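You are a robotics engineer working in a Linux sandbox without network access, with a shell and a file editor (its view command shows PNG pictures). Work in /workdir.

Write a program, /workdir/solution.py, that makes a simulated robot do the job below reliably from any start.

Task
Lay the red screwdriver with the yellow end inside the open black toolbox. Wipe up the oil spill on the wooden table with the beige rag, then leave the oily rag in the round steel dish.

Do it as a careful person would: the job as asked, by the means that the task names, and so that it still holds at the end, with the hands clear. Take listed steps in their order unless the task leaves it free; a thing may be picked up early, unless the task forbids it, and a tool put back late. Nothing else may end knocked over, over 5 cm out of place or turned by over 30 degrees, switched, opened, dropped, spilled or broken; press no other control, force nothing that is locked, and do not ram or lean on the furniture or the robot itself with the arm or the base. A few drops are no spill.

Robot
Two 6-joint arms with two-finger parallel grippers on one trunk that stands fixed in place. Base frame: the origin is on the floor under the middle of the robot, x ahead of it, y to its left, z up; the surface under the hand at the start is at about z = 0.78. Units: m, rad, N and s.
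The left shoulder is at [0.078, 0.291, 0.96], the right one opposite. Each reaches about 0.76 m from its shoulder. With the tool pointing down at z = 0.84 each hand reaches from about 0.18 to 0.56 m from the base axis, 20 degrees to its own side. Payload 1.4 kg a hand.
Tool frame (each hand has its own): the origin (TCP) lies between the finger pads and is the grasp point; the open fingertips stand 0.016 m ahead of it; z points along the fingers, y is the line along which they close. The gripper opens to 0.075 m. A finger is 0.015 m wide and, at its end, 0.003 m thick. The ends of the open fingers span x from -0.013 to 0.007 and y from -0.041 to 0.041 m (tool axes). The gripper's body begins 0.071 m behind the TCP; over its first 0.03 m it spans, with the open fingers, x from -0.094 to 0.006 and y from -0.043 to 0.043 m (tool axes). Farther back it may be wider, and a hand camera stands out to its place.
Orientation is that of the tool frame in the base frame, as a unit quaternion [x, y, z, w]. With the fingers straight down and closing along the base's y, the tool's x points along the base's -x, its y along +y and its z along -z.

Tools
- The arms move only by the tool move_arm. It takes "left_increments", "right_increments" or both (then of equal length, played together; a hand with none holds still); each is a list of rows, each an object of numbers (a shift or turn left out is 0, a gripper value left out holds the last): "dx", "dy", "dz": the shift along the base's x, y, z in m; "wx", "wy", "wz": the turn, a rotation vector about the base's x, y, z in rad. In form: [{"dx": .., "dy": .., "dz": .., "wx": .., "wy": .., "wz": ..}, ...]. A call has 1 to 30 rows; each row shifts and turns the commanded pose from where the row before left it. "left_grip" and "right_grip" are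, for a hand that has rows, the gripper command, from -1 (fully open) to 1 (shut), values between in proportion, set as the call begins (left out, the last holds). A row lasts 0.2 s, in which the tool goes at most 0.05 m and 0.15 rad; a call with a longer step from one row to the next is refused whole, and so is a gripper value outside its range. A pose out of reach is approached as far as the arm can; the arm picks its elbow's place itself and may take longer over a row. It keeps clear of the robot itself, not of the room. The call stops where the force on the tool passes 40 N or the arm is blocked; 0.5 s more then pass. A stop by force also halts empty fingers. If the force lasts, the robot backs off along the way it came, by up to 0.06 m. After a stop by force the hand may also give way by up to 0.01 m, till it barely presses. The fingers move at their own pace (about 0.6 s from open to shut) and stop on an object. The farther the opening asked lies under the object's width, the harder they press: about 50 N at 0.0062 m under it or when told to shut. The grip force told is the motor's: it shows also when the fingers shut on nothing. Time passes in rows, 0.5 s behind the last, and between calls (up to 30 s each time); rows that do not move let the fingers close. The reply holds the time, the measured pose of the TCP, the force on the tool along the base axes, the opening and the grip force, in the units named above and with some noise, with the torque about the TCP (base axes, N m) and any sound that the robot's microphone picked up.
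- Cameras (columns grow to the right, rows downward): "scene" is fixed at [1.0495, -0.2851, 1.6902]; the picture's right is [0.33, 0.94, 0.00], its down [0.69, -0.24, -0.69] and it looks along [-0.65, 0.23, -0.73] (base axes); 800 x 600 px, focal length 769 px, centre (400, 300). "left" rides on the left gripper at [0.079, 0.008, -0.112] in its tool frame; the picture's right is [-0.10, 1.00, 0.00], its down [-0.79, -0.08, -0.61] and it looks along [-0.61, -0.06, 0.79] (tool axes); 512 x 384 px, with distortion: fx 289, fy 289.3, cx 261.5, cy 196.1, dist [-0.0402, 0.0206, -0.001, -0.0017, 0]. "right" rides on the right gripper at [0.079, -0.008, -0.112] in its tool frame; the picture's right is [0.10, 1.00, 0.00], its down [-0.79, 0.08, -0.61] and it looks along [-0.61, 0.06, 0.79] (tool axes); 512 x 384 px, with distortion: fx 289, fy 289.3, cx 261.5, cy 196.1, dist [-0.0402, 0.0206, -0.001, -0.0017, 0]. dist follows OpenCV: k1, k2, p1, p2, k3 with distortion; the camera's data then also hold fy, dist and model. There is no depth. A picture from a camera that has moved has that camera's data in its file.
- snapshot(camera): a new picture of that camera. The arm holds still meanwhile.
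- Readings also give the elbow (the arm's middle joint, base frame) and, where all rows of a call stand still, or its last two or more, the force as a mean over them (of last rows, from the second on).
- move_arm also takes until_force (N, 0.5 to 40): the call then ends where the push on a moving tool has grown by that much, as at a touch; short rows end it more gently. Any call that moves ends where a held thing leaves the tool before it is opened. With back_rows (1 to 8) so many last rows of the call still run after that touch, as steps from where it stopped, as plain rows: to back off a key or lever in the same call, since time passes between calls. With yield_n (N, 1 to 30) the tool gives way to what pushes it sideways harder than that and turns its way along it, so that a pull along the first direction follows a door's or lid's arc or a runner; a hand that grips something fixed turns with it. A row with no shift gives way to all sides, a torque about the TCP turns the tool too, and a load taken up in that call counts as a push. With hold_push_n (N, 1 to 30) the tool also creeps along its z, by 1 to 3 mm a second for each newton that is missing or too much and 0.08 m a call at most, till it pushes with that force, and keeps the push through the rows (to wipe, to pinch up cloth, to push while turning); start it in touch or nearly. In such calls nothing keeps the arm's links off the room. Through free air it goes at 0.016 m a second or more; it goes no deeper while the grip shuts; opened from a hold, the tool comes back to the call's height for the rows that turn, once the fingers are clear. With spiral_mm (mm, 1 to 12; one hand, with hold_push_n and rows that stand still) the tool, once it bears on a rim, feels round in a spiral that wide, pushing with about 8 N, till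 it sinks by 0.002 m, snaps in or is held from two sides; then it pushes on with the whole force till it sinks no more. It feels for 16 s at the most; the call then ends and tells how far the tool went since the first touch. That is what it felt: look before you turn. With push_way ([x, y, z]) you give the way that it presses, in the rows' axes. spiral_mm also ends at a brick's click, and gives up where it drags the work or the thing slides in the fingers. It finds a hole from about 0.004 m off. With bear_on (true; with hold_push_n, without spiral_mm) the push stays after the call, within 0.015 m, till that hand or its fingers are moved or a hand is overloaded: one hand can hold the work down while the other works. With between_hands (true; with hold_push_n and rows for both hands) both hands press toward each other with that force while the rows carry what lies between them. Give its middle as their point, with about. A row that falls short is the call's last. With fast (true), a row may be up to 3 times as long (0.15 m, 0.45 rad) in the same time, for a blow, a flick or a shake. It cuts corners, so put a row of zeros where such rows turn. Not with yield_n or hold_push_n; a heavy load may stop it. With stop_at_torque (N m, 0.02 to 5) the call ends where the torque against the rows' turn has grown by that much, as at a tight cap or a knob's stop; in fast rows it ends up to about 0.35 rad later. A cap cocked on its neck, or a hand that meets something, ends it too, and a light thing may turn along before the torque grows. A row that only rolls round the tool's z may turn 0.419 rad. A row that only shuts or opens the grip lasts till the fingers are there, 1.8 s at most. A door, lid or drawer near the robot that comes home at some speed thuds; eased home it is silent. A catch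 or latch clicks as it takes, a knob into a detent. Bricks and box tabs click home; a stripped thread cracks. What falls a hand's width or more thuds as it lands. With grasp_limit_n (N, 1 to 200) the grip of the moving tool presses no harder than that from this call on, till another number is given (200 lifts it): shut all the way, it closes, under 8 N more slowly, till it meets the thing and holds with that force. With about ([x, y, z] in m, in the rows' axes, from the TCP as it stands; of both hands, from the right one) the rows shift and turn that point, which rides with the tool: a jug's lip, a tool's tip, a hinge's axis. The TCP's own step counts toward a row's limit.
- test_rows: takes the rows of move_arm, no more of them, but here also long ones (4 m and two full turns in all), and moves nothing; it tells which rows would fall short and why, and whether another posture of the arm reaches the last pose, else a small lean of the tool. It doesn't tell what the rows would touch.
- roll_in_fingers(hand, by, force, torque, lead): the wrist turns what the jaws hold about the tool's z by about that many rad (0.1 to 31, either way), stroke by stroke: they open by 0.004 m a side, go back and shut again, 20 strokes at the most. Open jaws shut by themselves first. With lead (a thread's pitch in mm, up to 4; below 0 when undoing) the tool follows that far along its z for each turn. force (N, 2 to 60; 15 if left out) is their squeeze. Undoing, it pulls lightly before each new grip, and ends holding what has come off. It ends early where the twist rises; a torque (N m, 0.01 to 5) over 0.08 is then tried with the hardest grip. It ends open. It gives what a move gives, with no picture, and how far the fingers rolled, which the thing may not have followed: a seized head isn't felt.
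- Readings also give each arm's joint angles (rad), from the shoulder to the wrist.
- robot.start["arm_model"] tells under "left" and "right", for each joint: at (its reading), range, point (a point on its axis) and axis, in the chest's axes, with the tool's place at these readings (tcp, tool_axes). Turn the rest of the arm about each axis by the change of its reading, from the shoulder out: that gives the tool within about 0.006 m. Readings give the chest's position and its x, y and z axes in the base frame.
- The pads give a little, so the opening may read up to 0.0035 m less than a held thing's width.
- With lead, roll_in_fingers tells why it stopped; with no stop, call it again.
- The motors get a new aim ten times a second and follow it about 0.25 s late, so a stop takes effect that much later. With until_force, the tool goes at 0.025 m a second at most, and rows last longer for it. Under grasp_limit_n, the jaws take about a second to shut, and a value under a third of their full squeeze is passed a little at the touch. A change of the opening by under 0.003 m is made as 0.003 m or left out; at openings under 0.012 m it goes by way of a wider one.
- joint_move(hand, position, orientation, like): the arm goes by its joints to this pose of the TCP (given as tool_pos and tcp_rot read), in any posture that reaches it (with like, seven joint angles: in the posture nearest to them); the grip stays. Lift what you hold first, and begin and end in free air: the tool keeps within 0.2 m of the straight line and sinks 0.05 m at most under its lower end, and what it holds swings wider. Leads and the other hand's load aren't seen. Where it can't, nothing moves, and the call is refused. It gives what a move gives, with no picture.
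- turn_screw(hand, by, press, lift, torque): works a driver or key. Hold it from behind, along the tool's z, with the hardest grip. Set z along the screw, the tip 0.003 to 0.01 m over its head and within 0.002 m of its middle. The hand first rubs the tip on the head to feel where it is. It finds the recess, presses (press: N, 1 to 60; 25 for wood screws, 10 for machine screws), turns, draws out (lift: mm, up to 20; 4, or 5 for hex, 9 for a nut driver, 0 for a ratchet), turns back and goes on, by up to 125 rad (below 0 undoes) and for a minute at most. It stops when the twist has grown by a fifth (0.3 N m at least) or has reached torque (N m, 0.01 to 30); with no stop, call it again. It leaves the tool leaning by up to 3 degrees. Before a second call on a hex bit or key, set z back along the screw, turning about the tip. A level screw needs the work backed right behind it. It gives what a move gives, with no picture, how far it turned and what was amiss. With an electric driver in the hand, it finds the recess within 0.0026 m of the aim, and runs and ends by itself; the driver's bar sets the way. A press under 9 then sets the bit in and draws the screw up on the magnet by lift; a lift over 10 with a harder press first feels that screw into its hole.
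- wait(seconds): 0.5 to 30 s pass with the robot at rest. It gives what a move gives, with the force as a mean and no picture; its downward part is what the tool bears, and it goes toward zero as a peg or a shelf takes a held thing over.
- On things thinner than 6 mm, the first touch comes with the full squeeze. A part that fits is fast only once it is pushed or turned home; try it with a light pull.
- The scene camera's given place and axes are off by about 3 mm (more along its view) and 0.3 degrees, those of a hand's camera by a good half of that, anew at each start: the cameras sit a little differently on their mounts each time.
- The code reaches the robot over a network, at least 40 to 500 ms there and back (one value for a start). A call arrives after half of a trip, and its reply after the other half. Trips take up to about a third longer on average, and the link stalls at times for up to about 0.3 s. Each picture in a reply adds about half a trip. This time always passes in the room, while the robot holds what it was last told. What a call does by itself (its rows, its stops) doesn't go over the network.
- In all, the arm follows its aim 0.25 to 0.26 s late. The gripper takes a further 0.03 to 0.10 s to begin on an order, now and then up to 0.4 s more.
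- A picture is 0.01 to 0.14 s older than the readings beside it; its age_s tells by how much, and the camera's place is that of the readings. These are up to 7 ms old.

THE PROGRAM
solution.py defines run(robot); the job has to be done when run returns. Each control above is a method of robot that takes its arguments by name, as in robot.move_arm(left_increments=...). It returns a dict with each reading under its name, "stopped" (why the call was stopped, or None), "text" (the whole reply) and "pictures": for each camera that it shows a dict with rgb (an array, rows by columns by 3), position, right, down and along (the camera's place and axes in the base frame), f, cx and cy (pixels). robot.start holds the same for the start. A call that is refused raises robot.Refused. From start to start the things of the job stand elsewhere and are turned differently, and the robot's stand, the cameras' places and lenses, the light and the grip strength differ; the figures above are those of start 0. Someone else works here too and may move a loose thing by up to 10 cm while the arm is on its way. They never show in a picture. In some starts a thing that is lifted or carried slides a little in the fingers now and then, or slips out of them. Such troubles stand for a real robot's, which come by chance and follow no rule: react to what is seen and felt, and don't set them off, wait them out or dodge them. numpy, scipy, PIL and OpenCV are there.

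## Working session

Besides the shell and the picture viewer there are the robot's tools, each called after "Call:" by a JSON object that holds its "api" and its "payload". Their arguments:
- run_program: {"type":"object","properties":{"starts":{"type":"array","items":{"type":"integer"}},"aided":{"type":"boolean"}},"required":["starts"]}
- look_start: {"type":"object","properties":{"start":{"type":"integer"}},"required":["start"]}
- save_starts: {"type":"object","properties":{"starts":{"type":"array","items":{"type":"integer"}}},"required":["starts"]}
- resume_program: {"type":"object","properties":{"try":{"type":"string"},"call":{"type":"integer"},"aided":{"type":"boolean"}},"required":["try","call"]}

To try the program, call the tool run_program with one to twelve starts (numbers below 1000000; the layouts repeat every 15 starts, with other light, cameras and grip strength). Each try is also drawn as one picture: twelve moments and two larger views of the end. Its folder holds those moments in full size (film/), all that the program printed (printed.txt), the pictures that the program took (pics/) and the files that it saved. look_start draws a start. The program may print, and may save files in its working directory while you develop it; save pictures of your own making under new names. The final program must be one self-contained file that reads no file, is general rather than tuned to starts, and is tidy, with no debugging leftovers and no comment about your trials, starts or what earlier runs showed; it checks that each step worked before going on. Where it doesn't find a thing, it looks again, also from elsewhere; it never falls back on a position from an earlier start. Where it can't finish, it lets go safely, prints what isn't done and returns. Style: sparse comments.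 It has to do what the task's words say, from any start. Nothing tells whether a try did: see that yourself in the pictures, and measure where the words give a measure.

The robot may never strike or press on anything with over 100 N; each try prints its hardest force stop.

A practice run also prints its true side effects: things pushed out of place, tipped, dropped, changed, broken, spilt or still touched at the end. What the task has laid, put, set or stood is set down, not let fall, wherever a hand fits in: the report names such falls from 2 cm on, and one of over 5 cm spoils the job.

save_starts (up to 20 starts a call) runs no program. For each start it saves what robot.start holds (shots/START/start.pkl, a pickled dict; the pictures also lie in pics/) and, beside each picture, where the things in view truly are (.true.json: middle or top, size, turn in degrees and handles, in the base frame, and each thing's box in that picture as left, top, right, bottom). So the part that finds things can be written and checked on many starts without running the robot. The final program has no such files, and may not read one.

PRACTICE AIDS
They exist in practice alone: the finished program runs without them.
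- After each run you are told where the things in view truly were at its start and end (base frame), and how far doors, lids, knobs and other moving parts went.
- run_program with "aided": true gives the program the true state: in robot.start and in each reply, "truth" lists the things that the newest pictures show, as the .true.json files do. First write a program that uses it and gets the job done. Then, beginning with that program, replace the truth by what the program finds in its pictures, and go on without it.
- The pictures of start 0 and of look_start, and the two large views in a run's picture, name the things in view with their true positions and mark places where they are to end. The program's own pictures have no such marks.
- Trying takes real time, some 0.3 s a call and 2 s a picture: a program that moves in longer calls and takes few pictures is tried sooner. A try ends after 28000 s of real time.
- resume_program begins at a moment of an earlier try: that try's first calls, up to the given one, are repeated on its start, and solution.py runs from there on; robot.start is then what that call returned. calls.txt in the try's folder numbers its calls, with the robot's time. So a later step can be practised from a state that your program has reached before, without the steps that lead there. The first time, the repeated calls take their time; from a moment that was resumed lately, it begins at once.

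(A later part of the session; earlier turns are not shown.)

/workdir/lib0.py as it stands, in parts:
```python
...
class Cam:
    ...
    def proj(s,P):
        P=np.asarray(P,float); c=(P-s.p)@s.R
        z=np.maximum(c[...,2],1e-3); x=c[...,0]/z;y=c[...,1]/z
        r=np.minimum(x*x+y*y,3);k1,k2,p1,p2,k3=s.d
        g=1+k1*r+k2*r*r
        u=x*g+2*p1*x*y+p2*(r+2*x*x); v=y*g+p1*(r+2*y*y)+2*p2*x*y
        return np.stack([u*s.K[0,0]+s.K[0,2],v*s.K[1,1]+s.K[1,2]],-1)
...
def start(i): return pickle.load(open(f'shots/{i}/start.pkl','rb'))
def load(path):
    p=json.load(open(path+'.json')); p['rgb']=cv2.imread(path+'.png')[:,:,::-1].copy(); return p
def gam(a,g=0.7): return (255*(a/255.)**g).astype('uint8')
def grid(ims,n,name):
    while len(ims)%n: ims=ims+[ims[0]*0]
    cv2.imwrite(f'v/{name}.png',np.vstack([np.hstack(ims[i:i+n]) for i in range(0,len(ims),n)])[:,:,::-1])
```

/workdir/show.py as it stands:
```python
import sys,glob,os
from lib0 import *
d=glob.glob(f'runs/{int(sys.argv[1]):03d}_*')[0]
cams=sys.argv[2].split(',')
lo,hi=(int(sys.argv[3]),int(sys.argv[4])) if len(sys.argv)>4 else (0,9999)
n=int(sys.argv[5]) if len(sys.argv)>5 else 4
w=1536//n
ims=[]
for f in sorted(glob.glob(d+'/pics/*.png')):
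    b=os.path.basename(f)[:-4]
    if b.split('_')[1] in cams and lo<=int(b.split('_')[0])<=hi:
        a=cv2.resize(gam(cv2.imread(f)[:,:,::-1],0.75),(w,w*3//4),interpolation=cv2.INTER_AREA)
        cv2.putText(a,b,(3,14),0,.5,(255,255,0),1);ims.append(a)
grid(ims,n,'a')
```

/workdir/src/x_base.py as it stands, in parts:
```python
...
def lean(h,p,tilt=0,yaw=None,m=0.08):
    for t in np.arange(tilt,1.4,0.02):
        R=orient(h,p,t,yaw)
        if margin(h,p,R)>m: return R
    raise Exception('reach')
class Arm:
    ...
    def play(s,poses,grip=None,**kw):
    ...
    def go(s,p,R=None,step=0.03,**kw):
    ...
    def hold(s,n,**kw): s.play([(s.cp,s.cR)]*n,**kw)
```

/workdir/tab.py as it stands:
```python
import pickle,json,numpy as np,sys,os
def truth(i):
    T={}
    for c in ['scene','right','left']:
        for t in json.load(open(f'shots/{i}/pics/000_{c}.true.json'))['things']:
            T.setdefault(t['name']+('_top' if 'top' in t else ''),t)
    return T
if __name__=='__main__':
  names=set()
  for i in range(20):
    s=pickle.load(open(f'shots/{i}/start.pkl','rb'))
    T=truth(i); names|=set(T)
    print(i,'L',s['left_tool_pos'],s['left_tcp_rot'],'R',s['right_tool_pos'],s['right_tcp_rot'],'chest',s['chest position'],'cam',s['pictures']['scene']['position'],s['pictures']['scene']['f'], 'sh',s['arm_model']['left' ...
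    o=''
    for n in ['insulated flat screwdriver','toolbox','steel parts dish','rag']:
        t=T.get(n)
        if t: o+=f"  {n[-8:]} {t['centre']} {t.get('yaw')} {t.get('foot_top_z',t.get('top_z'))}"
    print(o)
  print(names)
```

Call:
{"api": "run_program", "payload": {"starts": [20,22,27,28,36], "aided": true}}

```text
start 20: the program ran to its end; ended at 30 s after 25 calls; force stops 0; side effects: none; picture: runs/010_start20/film.png
truly, at the start (base frame, m): insulated flat screwdriver middle [0.235, -0.237, 0.792], turned 84.0 degrees; toolbox top [0.53, -0.29, 0.784], turned -180.0 degrees; rag middle [0.621, 0.293, 0.793], its own corners [[0.597, 0.232, 0.781], [0.498, 0.335, 0.794], [0.596, 0.315, 0.805], [0.755, 0.224, 0.781]], 27% lying open; parts dish top [0.349, 0.19, 0.794], turned -2.0 degrees; front-end toolbox latch middle [0.38, -0.085, 0.873], turned to 165.0 degrees (shut 0.0, open 165.0); steel parts dish middle [0.349, 0.19, 0.801], turned -2.0 degrees; large ratchet middle [0.49, -0.084, 0.798], turned -90.0 degrees; short extension bar middle [0.53, -0.065, 0.792], turned -90.0 degrees; teal flat screwdriver middle [0.555, -0.114, 0.792], turned -97.0 degrees; toolbox middle [0.526, -0.29, 0.855], turned -180.0 degrees; brown cross-head screwdriver middle [0.59, -0.115, 0.796], turned -90.0 degrees; small ratchet middle [0.624, -0.093, 0.795], turned -90.0 degrees; large adjustable wrench middle [0.518, -0.33, 0.794], turned -94.0 degrees
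truly, at the end (base frame, m): insulated flat screwdriver middle [0.235, -0.237, 0.792], turned 84.0 degrees; toolbox top [0.53, -0.29, 0.784], turned -180.0 degrees; rag middle [0.621, 0.293, 0.793], its own corners [[0.597, 0.232, 0.781], [0.498, 0.335, 0.794], [0.596, 0.315, 0.805], [0.755, 0.224, 0.781]], 27% lying open; steel parts dish middle [0.349, 0.19, 0.801], turned -2.0 degrees; front-end toolbox latch middle [0.38, -0.085, 0.873], turned to 165.0 degrees (shut 0.0, open 165.0); chair-end toolbox latch middle [0.38, -0.495, 0.873], turned to 165.0 degrees (shut 0.0, open 165.0); toolbox middle [0.526, -0.29, 0.855], turned -180.0 degrees; 11 mm chrome socket middle [0.709, 0.034, 0.807], turned 92.0 degrees; large adjustable wrench middle [0.518, -0.33, 0.794], turned -94.0 degrees; 10 mm chrome socket middle [0.71, 0.013, 0.807], turned 92.0 degrees; small adjustable wrench middle [0.452, -0.1, 0.79], turned 90.0 degrees; large adjustable wrench jaw middle [0.479, -0.474, 0.796], slid to 0.032 (shut 0.0, open 0.044); large adjustable wrench worm middle [0.501, -0.446, 0.796], turned to 1858.1 degrees (shut 0.0, open 2555.0); 9 mm chrome socket middle [0.711, -0.008, 0.807], turned 92.0 degrees; brown cross-head screwdriver middle [0.59, -0.115, 0.796], turned -90.0 degrees; teal flat screwdriver middle [0.555, -0.114, 0.792], turned -97.0 degrees
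truly, parts that move: front-end toolbox latch turns from 0 (shut) to 165 (open) degrees: 165 at the start, 165 to 165 on the way, 165 at the end; medium adjustable wrench worm turns from 0 (shut) to 2555 (open) degrees: 1509.7 at the start, 1509.7 to 1509.7 on the way, 1509.7 at the end; medium adjustable wrench jaw slides from 0 (shut) to 35 (open) mm: 20.8 at the start, 20.8 to 20.8 on the way, 20.8 at the end; large adjustable wrench worm turns from 0 (shut) to 2555 (open) degrees: 1858.1 at the start, 1858.1 to 1858.1 on the way, 1858.1 at the end; large adjustable wrench jaw slides from 0 (shut) to 44 (open) mm: 32 at the start, 32 to 32 on the way, 32 at the end; chair-end toolbox latch turns from 0 (shut) to 165 (open) degrees: 165 at the start, 165 to 165 on the way, 165 at the end; large ratchet lever turns from -25 (shut) to 25 (open) degrees: 25 at the start, 25 to 25 on the way, 25 at the end

start 22: the program ran to its end; ended at 28 s after 25 calls; force stops 0; side effects: none; picture: runs/010_start22/film.png
truly, at the start (base frame, m): insulated flat screwdriver middle [0.22, -0.158, 0.792], turned 146.0 degrees; toolbox top [0.48, -0.29, 0.784], turned -180.0 degrees; rag middle [0.571, 0.293, 0.793], its own corners [[0.547, 0.232, 0.781], [0.448, 0.335, 0.794], [0.546, 0.315, 0.805], [0.705, 0.224, 0.781]], 27% lying open; parts dish top [0.234, 0.189, 0.794], turned 118.0 degrees; steel parts dish middle [0.234, 0.189, 0.801], turned 118.0 degrees; chair-end toolbox latch middle [0.33, -0.495, 0.873], turned to 165.0 degrees (shut 0.0, open 165.0); large adjustable wrench middle [0.468, -0.33, 0.794], turned -94.0 degrees; toolbox middle [0.476, -0.29, 0.855], turned -180.0 degrees; front-end toolbox latch middle [0.33, -0.085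, 0.873], turned to 165.0 degrees (shut 0.0, open 165.0); large adjustable wrench jaw middle [0.429, -0.474, 0.796], slid to 0.032 (shut 0.0, open 0.044); large adjustable wrench worm middle [0.451, -0.446, 0.796], turned to 1858.1 degrees (shut 0.0, open 2555.0); large ratchet lever middle [0.453, -0.169, 0.803], turned to 25.0 degrees (shut -25.0, open 25.0); small adjustable wrench middle [0.402, -0.1, 0.79], turned 90.0 degrees; medium adjustable wrench middle [0.551, -0.345, 0.792], turned -93.0 degrees; large ratchet middle [0.44, -0.084, 0.798], turned -90.0 degrees; medium adjustable wrench jaw middle [0.526, -0.462, 0.794], slid to 0.0208 (shut 0.0, open 0.035)
truly, at the end (base frame, m): insulated flat screwdriver middle [0.22, -0.158, 0.792], turned 146.0 degrees; toolbox top [0.48, -0.29, 0.784], turned -180.0 degrees; rag middle [0.571, 0.293, 0.793], its own corners [[0.547, 0.232, 0.781], [0.448, 0.335, 0.794], [0.546, 0.315, 0.805], [0.705, 0.224, 0.781]], 27% lying open; parts dish top [0.234, 0.189, 0.794], turned 118.0 degrees; steel parts dish middle [0.234, 0.189, 0.801], turned 118.0 degrees; front-end toolbox latch middle [0.33, -0.085, 0.873], turned to 165.0 degrees (shut 0.0, open 165.0); chair-end toolbox latch middle [0.33, -0.495, 0.873], turned to 165.0 degrees (shut 0.0, open 165.0); toolbox middle [0.476, -0.29, 0.855], turned -180.0 degrees; large adjustable wrench middle [0.468, -0.33, 0.794], turned -94.0 degrees; large ratchet lever middle [0.453, -0.169, 0.803], turned to 25.0 degrees (shut -25.0, open 25.0); small adjustable wrench middle [0.402, -0.1, 0.79], turned 90.0 degrees; large adjustable wrench worm middle [0.451, -0.446, 0.796], turned to 1858.1 degrees (shut 0.0, open 2555.0); large adjustable wrench jaw middle [0.429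, -0.474, 0.796], slid to 0.032 (shut 0.0, open 0.044); large ratchet middle [0.44, -0.084, 0.798], turned -90.0 degrees; small adjustable wrench worm middle [0.407, -0.037, 0.79], turned to 1161.3 degrees (shut 0.0, open 2555.0); medium adjustable wrench middle [0.551, -0.345, 0.792], turned -93.0 degrees
truly, parts that move: chair-end toolbox latch turns from 0 (shut) to 165 (open) degrees: 165 at the start, 165 to 165 on the way, 165 at the end; front-end toolbox latch turns from 0 (shut) to 165 (open) degrees: 165 at the start, 165 to 165 on the way, 165 at the end; large adjustable wrench jaw slides from 0 (shut) to 44 (open) mm: 32 at the start, 32 to 32 on the way, 32 at the end; large adjustable wrench worm turns from 0 (shut) to 2555 (open) degrees: 1858.1 at the start, 1858.1 to 1858.1 on the way, 1858.1 at the end; large ratchet lever turns from -25 (shut) to 25 (open) degrees: 25 at the start, 25 to 25 on the way, 25 at the end; medium adjustable wrench jaw slides from 0 (shut) to 35 (open) mm: 20.8 at the start, 20.8 to 20.8 on the way, 20.8 at the end; medium adjustable wrench worm turns from 0 (shut) to 2555 (open) degrees: 1509.7 at the start, 1509.7 to 1509.7 on the way, 1509.7 at the end; small adjustable wrench jaw slides from 0 (shut) to 23 (open) mm: 10.7 at the start, 10.7 to 10.7 on the way, 10.7 at the end
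1.3 right p [ 0.2409 -0.3123  0.8741] err [-0.0191 -0.0323 -0.1259] F [0.4, 0.5, -1.0] w 0.0 39.2 {'right_grip': 1} None ["right hand out of reach, approached as far as the arm can: row 1 (row 1: the arm would meet the robot's body; short by 0.019 m and 0.105 rad)"]
2.6 left p [0.2404 0.3132 0.8737] err [-0.0196  0.0732 -0.1263] F [1.1, -0.8, 0.7] w 0.0 39.6 {'left_grip': 1} None ["left hand out of reach, approached as far as the arm can: row 1 (row 1: the arm would meet the robot's body; short by 0.021 m and 0.105 rad)"]
24.1 left p [0.2404 0.3132 0.8737] err [-0.1596  0.0932 -0.0963] F [0.0, -0.9, 1.2] w 0.0 39.1 {} None ["left hand out of reach, approached as far as the arm can: row 1 (row 1: the arm would meet the robot's body; short by 0.031 m and 0.105 rad)"]
25.0 left p [0.2404 0.3132 0.8737] err [ 0.0264  0.1242 -0.0563] F [-0.5, -1.1, 1.6] w 0.0 39.3 {} None ["left hand out of reach, approached as far as the arm can: row 1 (row 1: the arm would meet the robot's body; short by 0.02 m and 0.105 rad)"]
25.9 left p [0.2396 0.3126 0.8719] err [-0.1754  0.1086 -0.0181] F [-2.9, 0.8, -1.5] w 0.0 39.4 {} None ["left hand out of reach, approached as far as the arm can: row 1 (row 1: the arm would meet the robot's body; short by 0.028 m and 0.087 rad)"]
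27.3 left p [0.2394 0.3127 0.8698] err [-0.2616  0.0197 -0.0302] F [-1.2, 0.8, -1.0] w 0.0745 0.1 {'left_grip': -1} None ["left hand out of reach, approached as far as the arm can: row 1 (row 1: the arm would meet the robot's body; short by 0.037 m and 0.105 rad)"]

start 27: the program ran to its end; ended at 39 s after 25 calls; force stops 0; side effects: none; picture: runs/010_start27/film.png
truly, at the start (base frame, m): insulated flat screwdriver middle [0.184, 0.014, 0.792], turned -107.0 degrees; toolbox top [0.48, -0.29, 0.784], turned -180.0 degrees; rag middle [0.571, 0.293, 0.793], its own corners [[0.547, 0.232, 0.781], [0.448, 0.335, 0.794], [0.546, 0.315, 0.805], [0.705, 0.224, 0.781]], 27% lying open; parts dish top [0.234, 0.235, 0.794], turned -115.0 degrees; steel parts dish middle [0.234, 0.235, 0.801], turned -115.0 degrees; chair-end toolbox latch middle [0.33, -0.495, 0.873], turned to 165.0 degrees (shut 0.0, open 165.0); toolbox middle [0.476, -0.29, 0.855], turned -180.0 degrees; large adjustable wrench middle [0.468, -0.33, 0.794], turned -94.0 degrees; front-end toolbox latch middle [0.33, -0.085, 0.873], turned to 165.0 degrees (shut 0.0, open 165.0); large ratchet lever middle [0.453, -0.169, 0.803], turned to 25.0 degrees (shut -25.0, open 25.0); small adjustable wrench middle [0.402, -0.1, 0.79], turned 90.0 degrees; medium adjustable wrench middle [0.551, -0.345, 0.792], turned -93.0 degrees; large ratchet middle [0.44, -0.084, 0.798], turned -90.0 degrees; small adjustable wrench worm middle [0.407, -0.037, 0.79], turned to 1161.3 degrees (shut 0.0, open 2555.0); small adjustable wrench jaw middle [0.411, -0.02, 0.791], slid to 0.0107 (shut 0.0, open 0.023); short extension bar middle [0.48, -0.065, 0.792], turned -90.0 degrees
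truly, at the end (base frame, m): insulated flat screwdriver middle [0.184, 0.014, 0.792], turned -107.0 degrees; toolbox top [0.48, -0.29, 0.784], turned -180.0 degrees; rag middle [0.571, 0.293, 0.793], its own corners [[0.547, 0.232, 0.781], [0.448, 0.335, 0.794], [0.546, 0.315, 0.805], [0.705, 0.224, 0.781]], 27% lying open; parts dish top [0.234, 0.235, 0.794], turned -115.0 degrees; steel parts dish middle [0.234, 0.235, 0.801], turned -115.0 degrees; front-end toolbox latch middle [0.33, -0.085, 0.873], turned to 165.0 degrees (shut 0.0, open 165.0); chair-end toolbox latch middle [0.33, -0.495, 0.873], turned to 165.0 degrees (shut 0.0, open 165.0); toolbox middle [0.476, -0.29, 0.855], turned -180.0 degrees; large ratchet lever middle [0.453, -0.169, 0.803], turned to 25.0 degrees (shut -25.0, open 25.0); large adjustable wrench middle [0.468, -0.33, 0.794], turned -94.0 degrees; small adjustable wrench middle [0.402, -0.1, 0.79], turned 90.0 degrees; large ratchet middle [0.44, -0.084, 0.798], turned -90.0 degrees; small adjustable wrench worm middle [0.407, -0.037, 0.79], turned to 1161.3 degrees (shut 0.0, open 2555.0); medium adjustable wrench middle [0.551, -0.345, 0.792], turned -93.0 degrees; small adjustable wrench jaw middle [0.411, -0.02, 0.791], slid to 0.0107 (shut 0.0, open 0.023); short extension bar middle [0.48, -0.065, 0.792], turned -90.0 degrees
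truly, parts that move: chair-end toolbox latch turns from 0 (shut) to 165 (open) degrees: 165 at the start, 165 to 165 on the way, 165 at the end; front-end toolbox latch turns from 0 (shut) to 165 (open) degrees: 165 at the start, 165 to 165 on the way, 165 at the end; large ratchet lever turns from -25 (shut) to 25 (open) degrees: 25 at the start, 25 to 25 on the way, 25 at the end; small adjustable wrench worm turns from 0 (shut) to 2555 (open) degrees: 1161.3 at the start, 1161.3 to 1161.3 on the way, 1161.3 at the end; small adjustable wrench jaw slides from 0 (shut) to 23 (open) mm: 10.7 at the start, 10.7 to 10.7 on the way, 10.7 at the end; toolbox lid turns from 0 (shut) to 112 (open) degrees: 112 at the start, 112 to 112 on the way, 112 at the end; large adjustable wrench worm turns from 0 (shut) to 2555 (open) degrees: 1858.1 at the start, 1858.1 to 1858.1 on the way, 1858.1 at the end; large adjustable wrench jaw slides from 0 (shut) to 44 (open) mm: 32 at the start, 32 to 32 on the way, 32 at the end
1.5 right p [ 0.2494 -0.3131  0.8806] err [-0.0106 -0.0331 -0.1194] F [0.6, -0.5, 0.5] w 0.0 40.0 {'right_grip': 1} None ["right hand out of reach, approached as far as the arm can: row 1 (row 1: the arm would meet the robot's body; short by 0.018 m and 0.105 rad)"]
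2.8 left p [0.2424 0.3126 0.8765] err [-0.0176  0.0726 -0.1235] F [0.0, 0.4, 0.6] w 0.0 40.2 {'left_grip': 1} None ["left hand out of reach, approached as far as the arm can: row 1 (row 1: the arm would meet the robot's body; short by 0.019 m and 0.105 rad)"]
32.0 left p [0.2424 0.3127 0.8765] err [-0.1576  0.0927 -0.0935] F [0.5, 0.5, -1.3] w 0.0 39.8 {} None ["left hand out of reach, approached as far as the arm can: row 1 (row 1: the arm would meet the robot's body; short by 0.029 m and 0.105 rad)"]
33.9 left p [0.2424 0.3127 0.8765] err [ 0.0284  0.0777 -0.0535] F [-0.6, 0.2, 0.6] w 0.0 40.1 {} None ["left hand out of reach, approached as far as the arm can: row 1 (row 1: the arm would meet the robot's body; short by 0.015 m and 0.105 rad)"]
35.9 left p [0.2424 0.3127 0.8765] err [-0.1726  0.1087 -0.0135] F [-0.7, -0.3, -0.2] w 0.0 40.1 {} None ["left hand out of reach, approached as far as the arm can: row 1 (row 1: the arm would meet the robot's body; short by 0.029 m and 0.105 rad)"]
37.7 left p [0.2416 0.3132 0.8749] err [-0.2594  0.0202 -0.0251] F [-0.8, -1.0, -2.5] w 0.0752 0.1 {'left_grip': -1} None ["left hand out of reach, approached as far as the arm can: row 1 (row 1: the arm would meet the robot's body; short by 0.037 m and 0.105 rad)"]

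start 28: the program ran to its end; ended at 31 s after 25 calls; force stops 0; side effects: none; picture: runs/010_start28/film.png
truly, at the start (base frame, m): insulated flat screwdriver middle [0.391, -0.181, 0.792], turned -102.0 degrees; toolbox top [0.63, -0.34, 0.784], turned -180.0 degrees; rag middle [0.721, 0.244, 0.793], its own corners [[0.697, 0.182, 0.781], [0.598, 0.285, 0.794], [0.696, 0.265, 0.805], [0.855, 0.175, 0.781]], 27% lying open; parts dish top [0.422, 0.244, 0.794], turned 136.0 degrees; chair-end toolbox latch middle [0.48, -0.545, 0.873], turned to 165.0 degrees (shut 0.0, open 165.0); steel parts dish middle [0.422, 0.244, 0.801], turned 136.0 degrees; large adjustable wrench jaw middle [0.58, -0.524, 0.796], slid to 0.032 (shut 0.0, open 0.044); large adjustable wrench worm middle [0.601, -0.496, 0.796], turned to 1858.1 degrees (shut 0.0, open 2555.0); front-end toolbox latch middle [0.48, -0.135, 0.873], turned to 165.0 degrees (shut 0.0, open 165.0); large adjustable wrench middle [0.619, -0.379, 0.794], turned -94.0 degrees; toolbox middle [0.626, -0.34, 0.855], turned -180.0 degrees; medium adjustable wrench jaw middle [0.676, -0.512, 0.794], slid to 0.0208 (shut 0.0, open 0.035); small adjustable wrench middle [0.552, -0.149, 0.79], turned 90.0 degrees
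truly, at the end (base frame, m): insulated flat screwdriver middle [0.391, -0.181, 0.792], turned -102.0 degrees; rag middle [0.721, 0.244, 0.793], its own corners [[0.697, 0.182, 0.781], [0.598, 0.285, 0.794], [0.696, 0.265, 0.805], [0.855, 0.175, 0.781]], 27% lying open; parts dish top [0.422, 0.244, 0.794], turned 136.0 degrees; steel parts dish middle [0.422, 0.244, 0.801], turned 136.0 degrees; front-end toolbox latch middle [0.48, -0.135, 0.873], turned to 165.0 degrees (shut 0.0, open 165.0); 12 mm chrome socket middle [0.809, 0.005, 0.807], turned 92.0 degrees; 11 mm chrome socket middle [0.809, -0.016, 0.807], turned 92.0 degrees; 10 mm chrome socket middle [0.81, -0.037, 0.807], turned 92.0 degrees; 9 mm chrome socket middle [0.811, -0.058, 0.807], turned 92.0 degrees; brown cross-head screwdriver middle [0.69, -0.165, 0.796], turned -90.0 degrees; chair-end toolbox latch middle [0.48, -0.545, 0.873], turned to 165.0 degrees (shut 0.0, open 165.0); rivet box middle [0.863, -0.071, 0.797], turned 85.0 degrees; toolbox middle [0.626, -0.34, 0.855], turned -180.0 degrees; drill box middle [0.822, -0.122, 0.846], turned 117.0 degrees; rubber mallet middle [1.007, -0.063, 0.828], turned 173.0 degrees; nut middle [0.81, 0.61, 0.784], turned 90.0 degrees
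truly, parts that move: chair-end toolbox latch turns from 0 (shut) to 165 (open) degrees: 165 at the start, 165 to 165 on the way, 165 at the end; large adjustable wrench jaw slides from 0 (shut) to 44 (open) mm: 32 at the start, 32 to 32 on the way, 32 at the end; large adjustable wrench worm turns from 0 (shut) to 2555 (open) degrees: 1858.1 at the start, 1858.1 to 1858.1 on the way, 1858.1 at the end; front-end toolbox latch turns from 0 (shut) to 165 (open) degrees: 165 at the start, 165 to 165 on the way, 165 at the end; medium adjustable wrench jaw slides from 0 (shut) to 35 (open) mm: 20.8 at the start, 20.8 to 20.8 on the way, 20.8 at the end; medium adjustable wrench worm turns from 0 (shut) to 2555 (open) degrees: 1509.7 at the start, 1509.7 to 1509.7 on the way, 1509.7 at the end; large ratchet lever turns from -25 (shut) to 25 (open) degrees: 25 at the start, 25 to 25 on the way, 25 at the end
joint path
joint path

start 36: the program ran to its end; ended at 36 s after 25 calls; force stops 0; side effects: none; picture: runs/010_start36/film.png
truly, at the start (base frame, m): insulated flat screwdriver middle [0.283, -0.231, 0.792], turned 163.0 degrees; toolbox top [0.53, -0.44, 0.784], turned -180.0 degrees; rag middle [0.621, 0.144, 0.793], its own corners [[0.597, 0.082, 0.781], [0.498, 0.185, 0.794], [0.596, 0.165, 0.805], [0.755, 0.075, 0.781]], 27% lying open; parts dish top [0.305, 0.172, 0.794], turned -110.0 degrees; front-end toolbox latch middle [0.38, -0.235, 0.873], turned to 165.0 degrees (shut 0.0, open 165.0); steel parts dish middle [0.305, 0.172, 0.801], turned -110.0 degrees; small adjustable wrench jaw middle [0.461, -0.169, 0.791], slid to 0.0107 (shut 0.0, open 0.023); small adjustable wrench middle [0.452, -0.249, 0.79], turned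 90.0 degrees; large ratchet middle [0.49, -0.234, 0.798], turned -90.0 degrees; short extension bar middle [0.53, -0.215, 0.792], turned -90.0 degrees; teal flat screwdriver middle [0.556, -0.264, 0.792], turned -97.0 degrees; brown cross-head screwdriver middle [0.59, -0.265, 0.796], turned -90.0 degrees; small ratchet middle [0.624, -0.243, 0.795], turned -90.0 degrees; toolbox middle [0.526, -0.44, 0.855], turned -180.0 degrees
truly, at the end (base frame, m): insulated flat screwdriver middle [0.283, -0.231, 0.792], turned 163.0 degrees; toolbox top [0.53, -0.44, 0.784], turned -180.0 degrees; rag middle [0.621, 0.144, 0.793], its own corners [[0.597, 0.082, 0.781], [0.498, 0.185, 0.794], [0.596, 0.165, 0.805], [0.755, 0.075, 0.781]], 27% lying open; front-end toolbox latch middle [0.38, -0.235, 0.873], turned to 165.0 degrees (shut 0.0, open 165.0); steel parts dish middle [0.305, 0.172, 0.801], turned -110.0 degrees; small adjustable wrench middle [0.452, -0.249, 0.79], turned 90.0 degrees; small adjustable wrench jaw middle [0.461, -0.169, 0.791], slid to 0.0107 (shut 0.0, open 0.023); large ratchet middle [0.49, -0.234, 0.798], turned -90.0 degrees; short extension bar middle [0.53, -0.215, 0.792], turned -90.0 degrees; toolbox middle [0.526, -0.44, 0.855], turned -180.0 degrees; brown cross-head screwdriver middle [0.59, -0.265, 0.796], turned -90.0 degrees; teal flat screwdriver middle [0.556, -0.264, 0.792], turned -97.0 degrees; large adjustable wrench middle [0.519, -0.479, 0.794], turned -94.0 degrees; small ratchet middle [0.624, -0.243, 0.795], turned -90.0 degrees; chair-end toolbox latch middle [0.38, -0.645, 0.873], turned to 165.0 degrees (shut 0.0, open 165.0); rubber mallet middle [0.907, -0.163, 0.828], turned 173.0 degrees
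truly, parts that move: front-end toolbox latch turns from 0 (shut) to 165 (open) degrees: 165 at the start, 165 to 165 on the way, 165 at the end; small adjustable wrench jaw slides from 0 (shut) to 23 (open) mm: 10.7 at the start, 10.7 to 10.7 on the way, 10.7 at the end; chair-end toolbox latch turns from 0 (shut) to 165 (open) degrees: 165 at the start, 165 to 165 on the way, 165 at the end; large adjustable wrench worm turns from 0 (shut) to 2555 (open) degrees: 1858.1 at the start, 1858.1 to 1858.1 on the way, 1858.1 at the end; large adjustable wrench jaw slides from 0 (shut) to 44 (open) mm: 32 at the start, 32 to 32 on the way, 32 at the end; medium adjustable wrench worm turns from 0 (shut) to 2555 (open) degrees: 1509.7 at the start, 1509.7 to 1509.7 on the way, 1509.7 at the end; medium adjustable wrench jaw slides from 0 (shut) to 35 (open) mm: 20.8 at the start, 20.8 to 20.8 on the way, 20.8 at the end; large ratchet lever turns from -25 (shut) to 25 (open) degrees: 25 at the start, 25 to 25 on the way, 25 at the end
```

```bash
cd /workdir; cat > lib1.py <<'E'
from lib0 import *
import glob,os
def survey(d):
    log=json.load(open(d+'/log.json'));fs=[f[:-4] for f in sorted(glob.glob(d+'/pics/*.png')) if not os.path.basename(f).startswith('000')]
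    for l,f in zip(log,fs): l['f']=f; l['T']={t['name']+('_top' if 'top' in t else ''):t for t in l['truth']}
    return log
E
python3 -c "
from lib1 import *
ims=[]
for d in ['runs/010_start28','runs/010_start36']:
  for l in survey(d):
    if l['cam']!='scene':
      a=cv2.resize(gam(load(l['f'])['rgb']),(384,288),interpolation=cv2.INTER_AREA);cv2.putText(a,l['tag'],(3,14),0,.5,(255,255,0),1);ims.append(a[:250])
print(survey(d)[3]['truth'])
grid(ims,4,'a')
"
```

```text
[{'name': 'insulated flat screwdriver', 'centre': [0.283, -0.231, 0.792], 'size': [0.167, 0.027, 0.023], 'yaw': 163.0, 'tilt': 0, 'foot_top_z': [0.78, 0.803]}, {'name': 'toolbox', 'top': [0.53, -0.44, 0.784], 'size': [0.224, 0.61], 'yaw': -180.0}, {'name': 'rag', 'centre': [0.621, 0.144, 0.793], 'corners': [[0.498, 0.185, 0.794], [0.549, 0.081, 0.787], [0.755, 0.075, 0.781], [0.75, 0.178, 0.788]], 'top_z': 0.827, 'own_corners': [[0.597, 0.082, 0.781], [0.498, 0.185, 0.794], [0.596, 0.165, 0.805], [0.755, 0.075, 0.781]], 'lies_open': 0.27}, {'name': 'steel parts dish', 'centre': [0.305, 0.172, 0.801], 'size': [0.15, 0.146, 0.042], 'yaw': -110.0, 'tilt': 0, 'foot_top_z': [0.78, 0.822]}, {'name': 'toolbox', 'centre': [0.526, -0.44, 0.855], 'size': [0.289, 0.67, 0.15], 'yaw': -180.0, 'tilt': 0, 'foot_top_z': [0.78, 0.93]}]
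```

View /workdir/v/a.png

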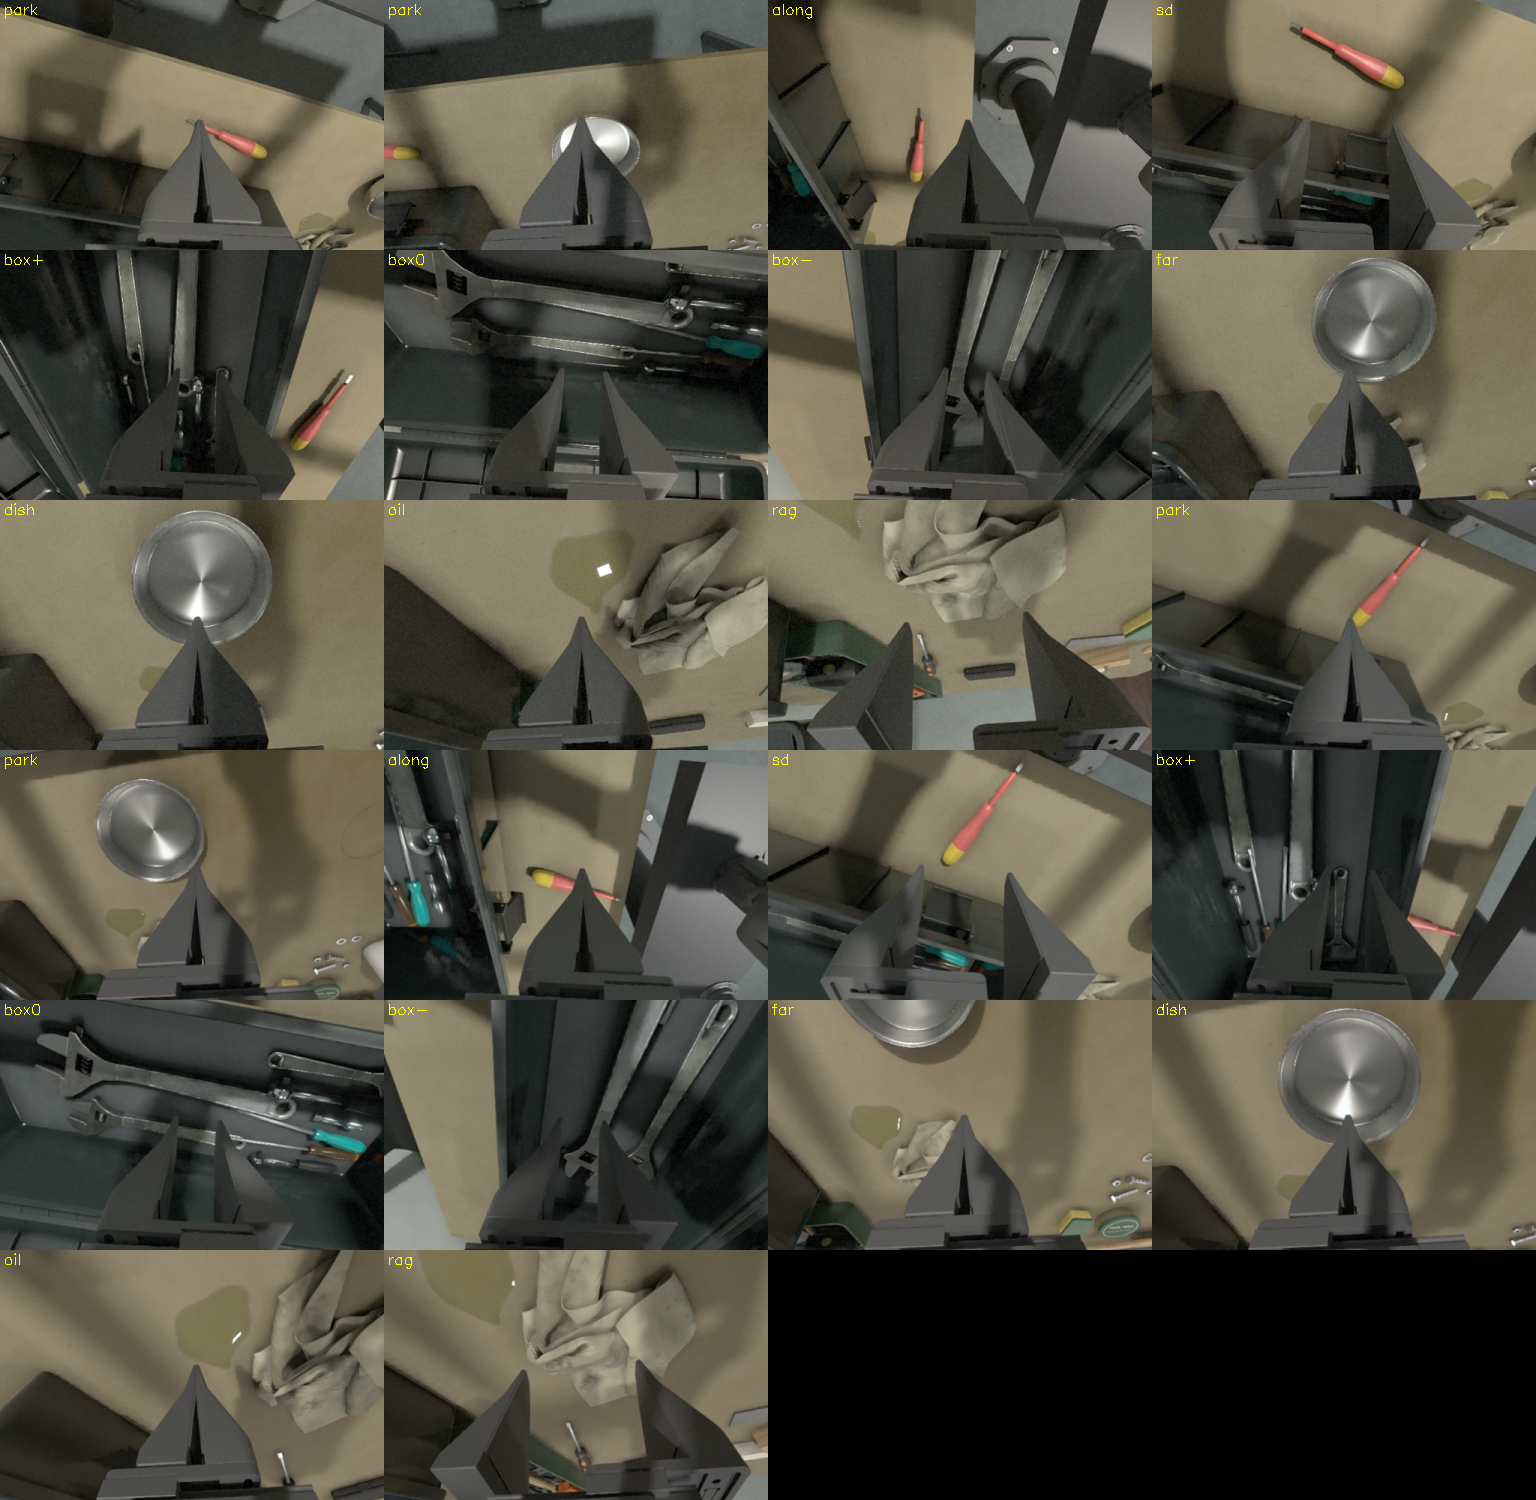

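```bash
cd /workdir; cat > c1.py <<'E'
from lib1 import *
pics=[]
for d,tags in [('runs/010_start28',['oil','rag']),('runs/010_start36',['far']),('runs/010_start20',['oil'])]:
    pics+=[load(l['f']) for l in survey(d) if l['tag'] in tags and l['cam']=='left']
pics+=[start(1)['pictures']['left'],start(1)['pictures']['scene'],start(5)['pictures']['scene'],load('runs/005_start4/pics/038_scene'),load('runs/005_start4/pics/036_left'),load('runs/005_start4/pics/010_left')]
ims=[]
for p in pics:
    a=cv2.GaussianBlur(p['rgb'].astype('float32'),(0,0),1.5);l=np.log(a+2)
    u=l[...,0]-l[...,1];v=l[...,1]-l[...,2]
    cm=lambda x,lo,hi:cv2.applyColorMap(np.clip((x-lo)/(hi-lo)*255,0,255).astype('uint8'),cv2.COLORMAP_TURBO)[:,:,::-1]
    ims+=[cv2.resize(x,(266,200),interpolation=cv2.INTER_AREA) for x in (gam(p['rgb']),cm(u,-.1,.3),cm(v,-.1,.9))]
grid(ims,6,'a')
E
python3 c1.py
cat > c2.py <<'E'
from lib1 import *
from tab import truth
R={}
for i in range(100):
    s=start(i);T=truth(i%15);rag=np.array(T['rag']['centre']);dish=np.array(T['steel parts dish']['centre'])
    c=Cam(s['pictures']['scene'])
    if c.p[1]<-.3 : continue
    l=np.log(cv2.GaussianBlur(c.rgb.astype('float32'),(0,0),1.5)+2)
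    def at(p,r):
        P=p+np.random.uniform(-r,r,(300,3))*[1,1,0];uv=c.proj(P).round().astype(int);ok=(uv>=0).all(1)&(uv[:,0]<800)&(uv[:,1]<600)
        x=l[uv[ok,1],uv[ok,0]];return np.median(np.c_[x[:,0]-x[:,1],x[:,1]-x[:,2],x[:,1]],0)
    w=at(rag+[-.1,-.17,-.013],.02);w2=at(rag+[-.1,.12,-.013],.03)
    for k,v in dict(w=w,w2=w2,rag=at(rag,.04),oil=at(rag+[-.116,-.089,-.013],.02),dish=at(dish,.03)).items(): R.setdefault(k,[]).append(v)
for k,v in R.items():
    v=np.array(v);print(k,np.percentile(v,[3,50,97],axis=0).T.round(2).tolist(),'rel',np.percentile(v-R['w'],[3,50,97],axis=0).T.round(2).tolist())
E
python3 c2.py
```

```text
w [[0.01, 0.09, 0.15], [0.2, 0.29, 0.35], [3.76, 4.47, 4.69]] rel [[0.0, 0.0, 0.0], [0.0, 0.0, 0.0], [0.0, 0.0, 0.0]]
w2 [[0.01, 0.09, 0.15], [0.25, 0.32, 0.39], [4.05, 4.38, 4.66]] rel [[-0.0, 0.0, 0.01], [-0.0, 0.03, 0.07], [-0.49, -0.04, 0.54]]
rag [[-0.05, 0.03, 0.09], [0.18, 0.25, 0.31], [4.13, 4.35, 4.61]] rel [[-0.07, -0.06, -0.05], [-0.08, -0.05, -0.02], [-0.36, -0.07, 0.47]]
oil [[-0.01, 0.07, 0.13], [0.42, 0.5, 0.59], [3.76, 4.27, 4.5]] rel [[-0.03, -0.02, -0.01], [0.18, 0.21, 0.26], [-0.63, -0.19, 0.31]]
dish [[-0.1, -0.01, 0.04], [-0.0, 0.06, 0.12], [4.12, 4.59, 5.55]] rel [[-0.13, -0.11, -0.06], [-0.29, -0.23, -0.18], [-0.28, 0.31, 1.21]]
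```

View /workdir/v/a.png

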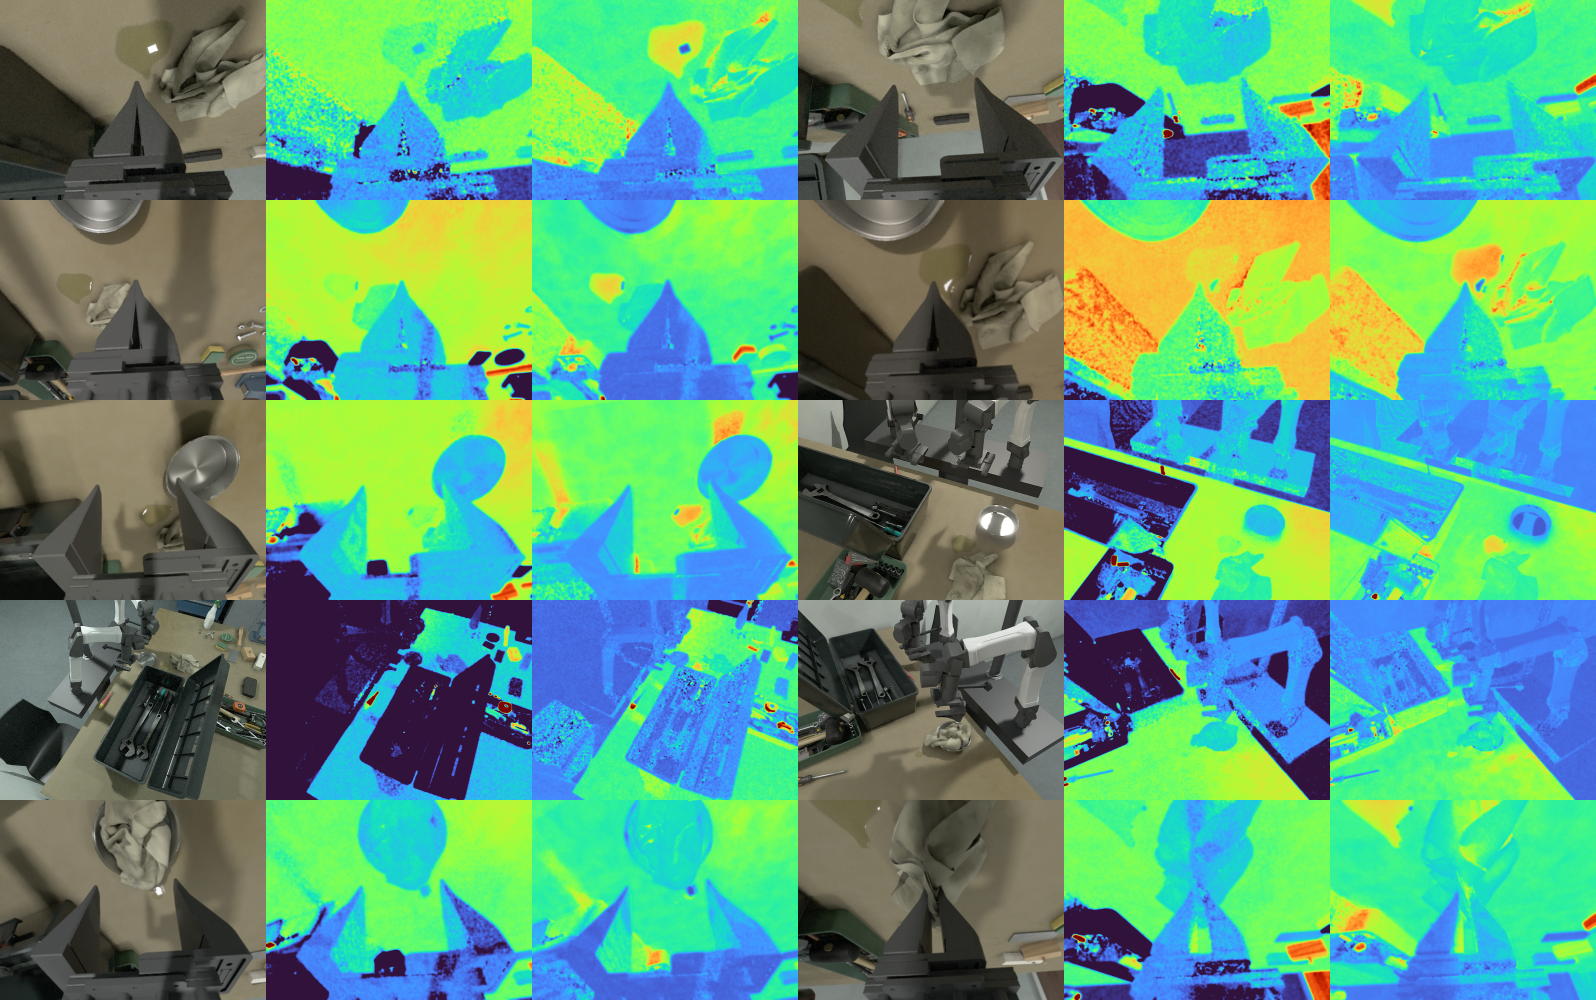

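```bash
cd /workdir
cat > src/x3.py <<'E'
def run(robot):
    def snap(*cs):
        for c in cs:
            r=robot.snapshot(camera=c)
        for t in r['truth']:
            if t['name'] in('rag',): print('   ',t['centre'],[(round(float(np.hypot(*(np.array(c)-dish)[:2])),3),c[2]) for c in t['corners']],t['top_z'])
    dish=np.array([0.341,0.198,0])
    L=Arm(robot,'left');h='left'
    R=lean(h,dish+[0.05,0,0.95])
    L.go(dish+[0.05,0,0.945],R)
    P=[]
    for i in range(1,31):
        t=i/30;r=0.055*min(1,(1-t)/0.4);a=t*2*np.pi*3
        P.append((dish+[r*np.cos(a),r*np.sin(a),0.945-0.11*t],R))
    L.play(P[:15]);snap('scene')
    L.play(P[15:]);snap('left','scene')
    L.go(dish+[0,0,0.82],R,step=0.008)
    L.hold(3,grip=-.2)
    L.go(dish+[-0.03,0,0.95],R,step=0.03);snap('left','scene')
E
cat src/x_base.py src/x3.py > solution.py; sed -n 25,31p runs/005_start4/calls.txt
```

```text
25 34.6 s move_arm
26 34.7 s snapshot
27 34.8 s snapshot
28 38.8 s move_arm
29 38.9 s snapshot
30 39.0 s snapshot
31 40.9 s move_arm
```

Call:
{"api": "resume_program", "payload": {"try": "runs/005_start4", "call": 25, "aided": true}}

```text
start 4: the program ran to its end; ended at 48 s after 11 calls; force stops 0; side effects: none; picture: runs/011_start4/film.png
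truly, at the start (base frame, m): insulated flat screwdriver middle [0.334, -0.306, 0.792], turned 102.0 degrees; toolbox top [0.53, -0.34, 0.784], turned -180.0 degrees; rag middle [0.621, 0.244, 0.793], its own corners [[0.597, 0.182, 0.781], [0.498, 0.285, 0.794], [0.596, 0.265, 0.805], [0.755, 0.175, 0.781]], 27% lying open; parts dish top [0.341, 0.198, 0.794], turned -14.0 degrees; front-end toolbox latch middle [0.38, -0.135, 0.873], turned to 165.0 degrees (shut 0.0, open 165.0); steel parts dish middle [0.341, 0.198, 0.801], turned -14.0 degrees; small adjustable wrench middle [0.452, -0.149, 0.79], turned 90.0 degrees; large ratchet middle [0.49, -0.134, 0.798], turned -90.0 degrees; toolbox middle [0.526, -0.34, 0.855], turned -180.0 degrees; teal flat screwdriver middle [0.555, -0.164, 0.792], turned -97.0 degrees; brown cross-head screwdriver middle [0.59, -0.165, 0.796], turned -90.0 degrees; large adjustable wrench middle [0.519, -0.379, 0.794], turned -94.0 degrees; small ratchet middle [0.624, -0.143, 0.795], turned -90.0 degrees; large adjustable wrench worm middle [0.501, -0.496, 0.796], turned to 1858.1 degrees (shut 0.0, open 2555.0); medium adjustable wrench middle [0.601, -0.394, 0.792], turned -93.0 degrees; drill box middle [0.722, -0.122, 0.846], turned 117.0 degrees
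truly, at the end (base frame, m): insulated flat screwdriver middle [0.334, -0.306, 0.792], turned 102.0 degrees; toolbox top [0.53, -0.34, 0.784], turned -180.0 degrees; rag middle [0.345, 0.201, 0.813], its own corners [[0.354, 0.216, 0.795], [0.321, 0.247, 0.795], [0.332, 0.208, 0.823], [0.39, 0.185, 0.795]], 11% lying open; parts dish top [0.341, 0.198, 0.794], turned -14.0 degrees; front-end toolbox latch middle [0.38, -0.135, 0.873], turned to 165.0 degrees (shut 0.0, open 165.0); steel parts dish middle [0.341, 0.198, 0.801], turned -14.0 degrees; small adjustable wrench middle [0.452, -0.149, 0.79], turned 90.0 degrees; large ratchet middle [0.49, -0.134, 0.798], turned -90.0 degrees; toolbox middle [0.526, -0.34, 0.855], turned -180.0 degrees; teal flat screwdriver middle [0.555, -0.164, 0.792], turned -97.0 degrees; brown cross-head screwdriver middle [0.59, -0.165, 0.796], turned -90.0 degrees; large adjustable wrench middle [0.519, -0.379, 0.794], turned -94.0 degrees; small ratchet middle [0.624, -0.143, 0.795], turned -90.0 degrees; large adjustable wrench worm middle [0.501, -0.496, 0.796], turned to 1858.1 degrees (shut 0.0, open 2555.0); medium adjustable wrench middle [0.601, -0.394, 0.792], turned -93.0 degrees; drill box middle [0.722, -0.122, 0.846], turned 117.0 degrees
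truly, parts that move: front-end toolbox latch turns from 0 (shut) to 165 (open) degrees: 165 at the start, 165 to 165 on the way, 165 at the end; large adjustable wrench worm turns from 0 (shut) to 2555 (open) degrees: 1858.1 at the start, 1858.1 to 1858.1 on the way, 1858.1 at the end
35.8 left p [0.3861 0.1967 0.9506] err [-0.0049 -0.0013  0.0056] F [0.1, -0.1, 0.7] w 0.007 40.9 {} None []
39.4 left p [0.2829 0.1983 0.8915] err [-0.0031  0.0003  0.0015] F [2.9, 0.1, 1.2] w 0.007 40.6 {} None []
    [0.303, 0.201, 0.846] [(0.094, 0.844), (0.062, 0.804), (0.058, 0.804), (0.108, 0.824)] 0.907
43.1 left p [0.3373 0.1966 0.8366] err [-0.0037 -0.0014  0.0016] F [1.3, -1.1, 1.6] w 0.007 40.9 {} None []
    [0.345, 0.197, 0.814] [(0.064, 0.803), (0.07, 0.83), (0.067, 0.841), (0.067, 0.815)] 0.854
44.4 left p [0.3387 0.1962 0.8263] err [-0.0023 -0.0018  0.0063] F [-0.7, -0.2, 3.9] w 0.007 40.9 {} None []
45.8 left p [0.3384 0.1965 0.8238] err [-0.0026 -0.0015  0.0038] F [0.1, -0.7, 2.4] w 0.0449 0.1 {'left_grip': -0.2} None []
47.4 left p [0.3074 0.199  0.9451] err [-0.0036  0.001  -0.0049] F [-0.4, 1.5, -2.9] w 0.045 0.1 {} None []
    [0.345, 0.201, 0.813] [(0.071, 0.821), (0.071, 0.83), (0.071, 0.836), (0.07, 0.82)] 0.854
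```

```bash
cd /workdir; ls runs; python3 show.py 11 left,scene 0 99 3
```

```text
002_start5
003_start0
004_start4
005_start4
010_start20
010_start22
010_start27
010_start28
010_start36
011_start4
```

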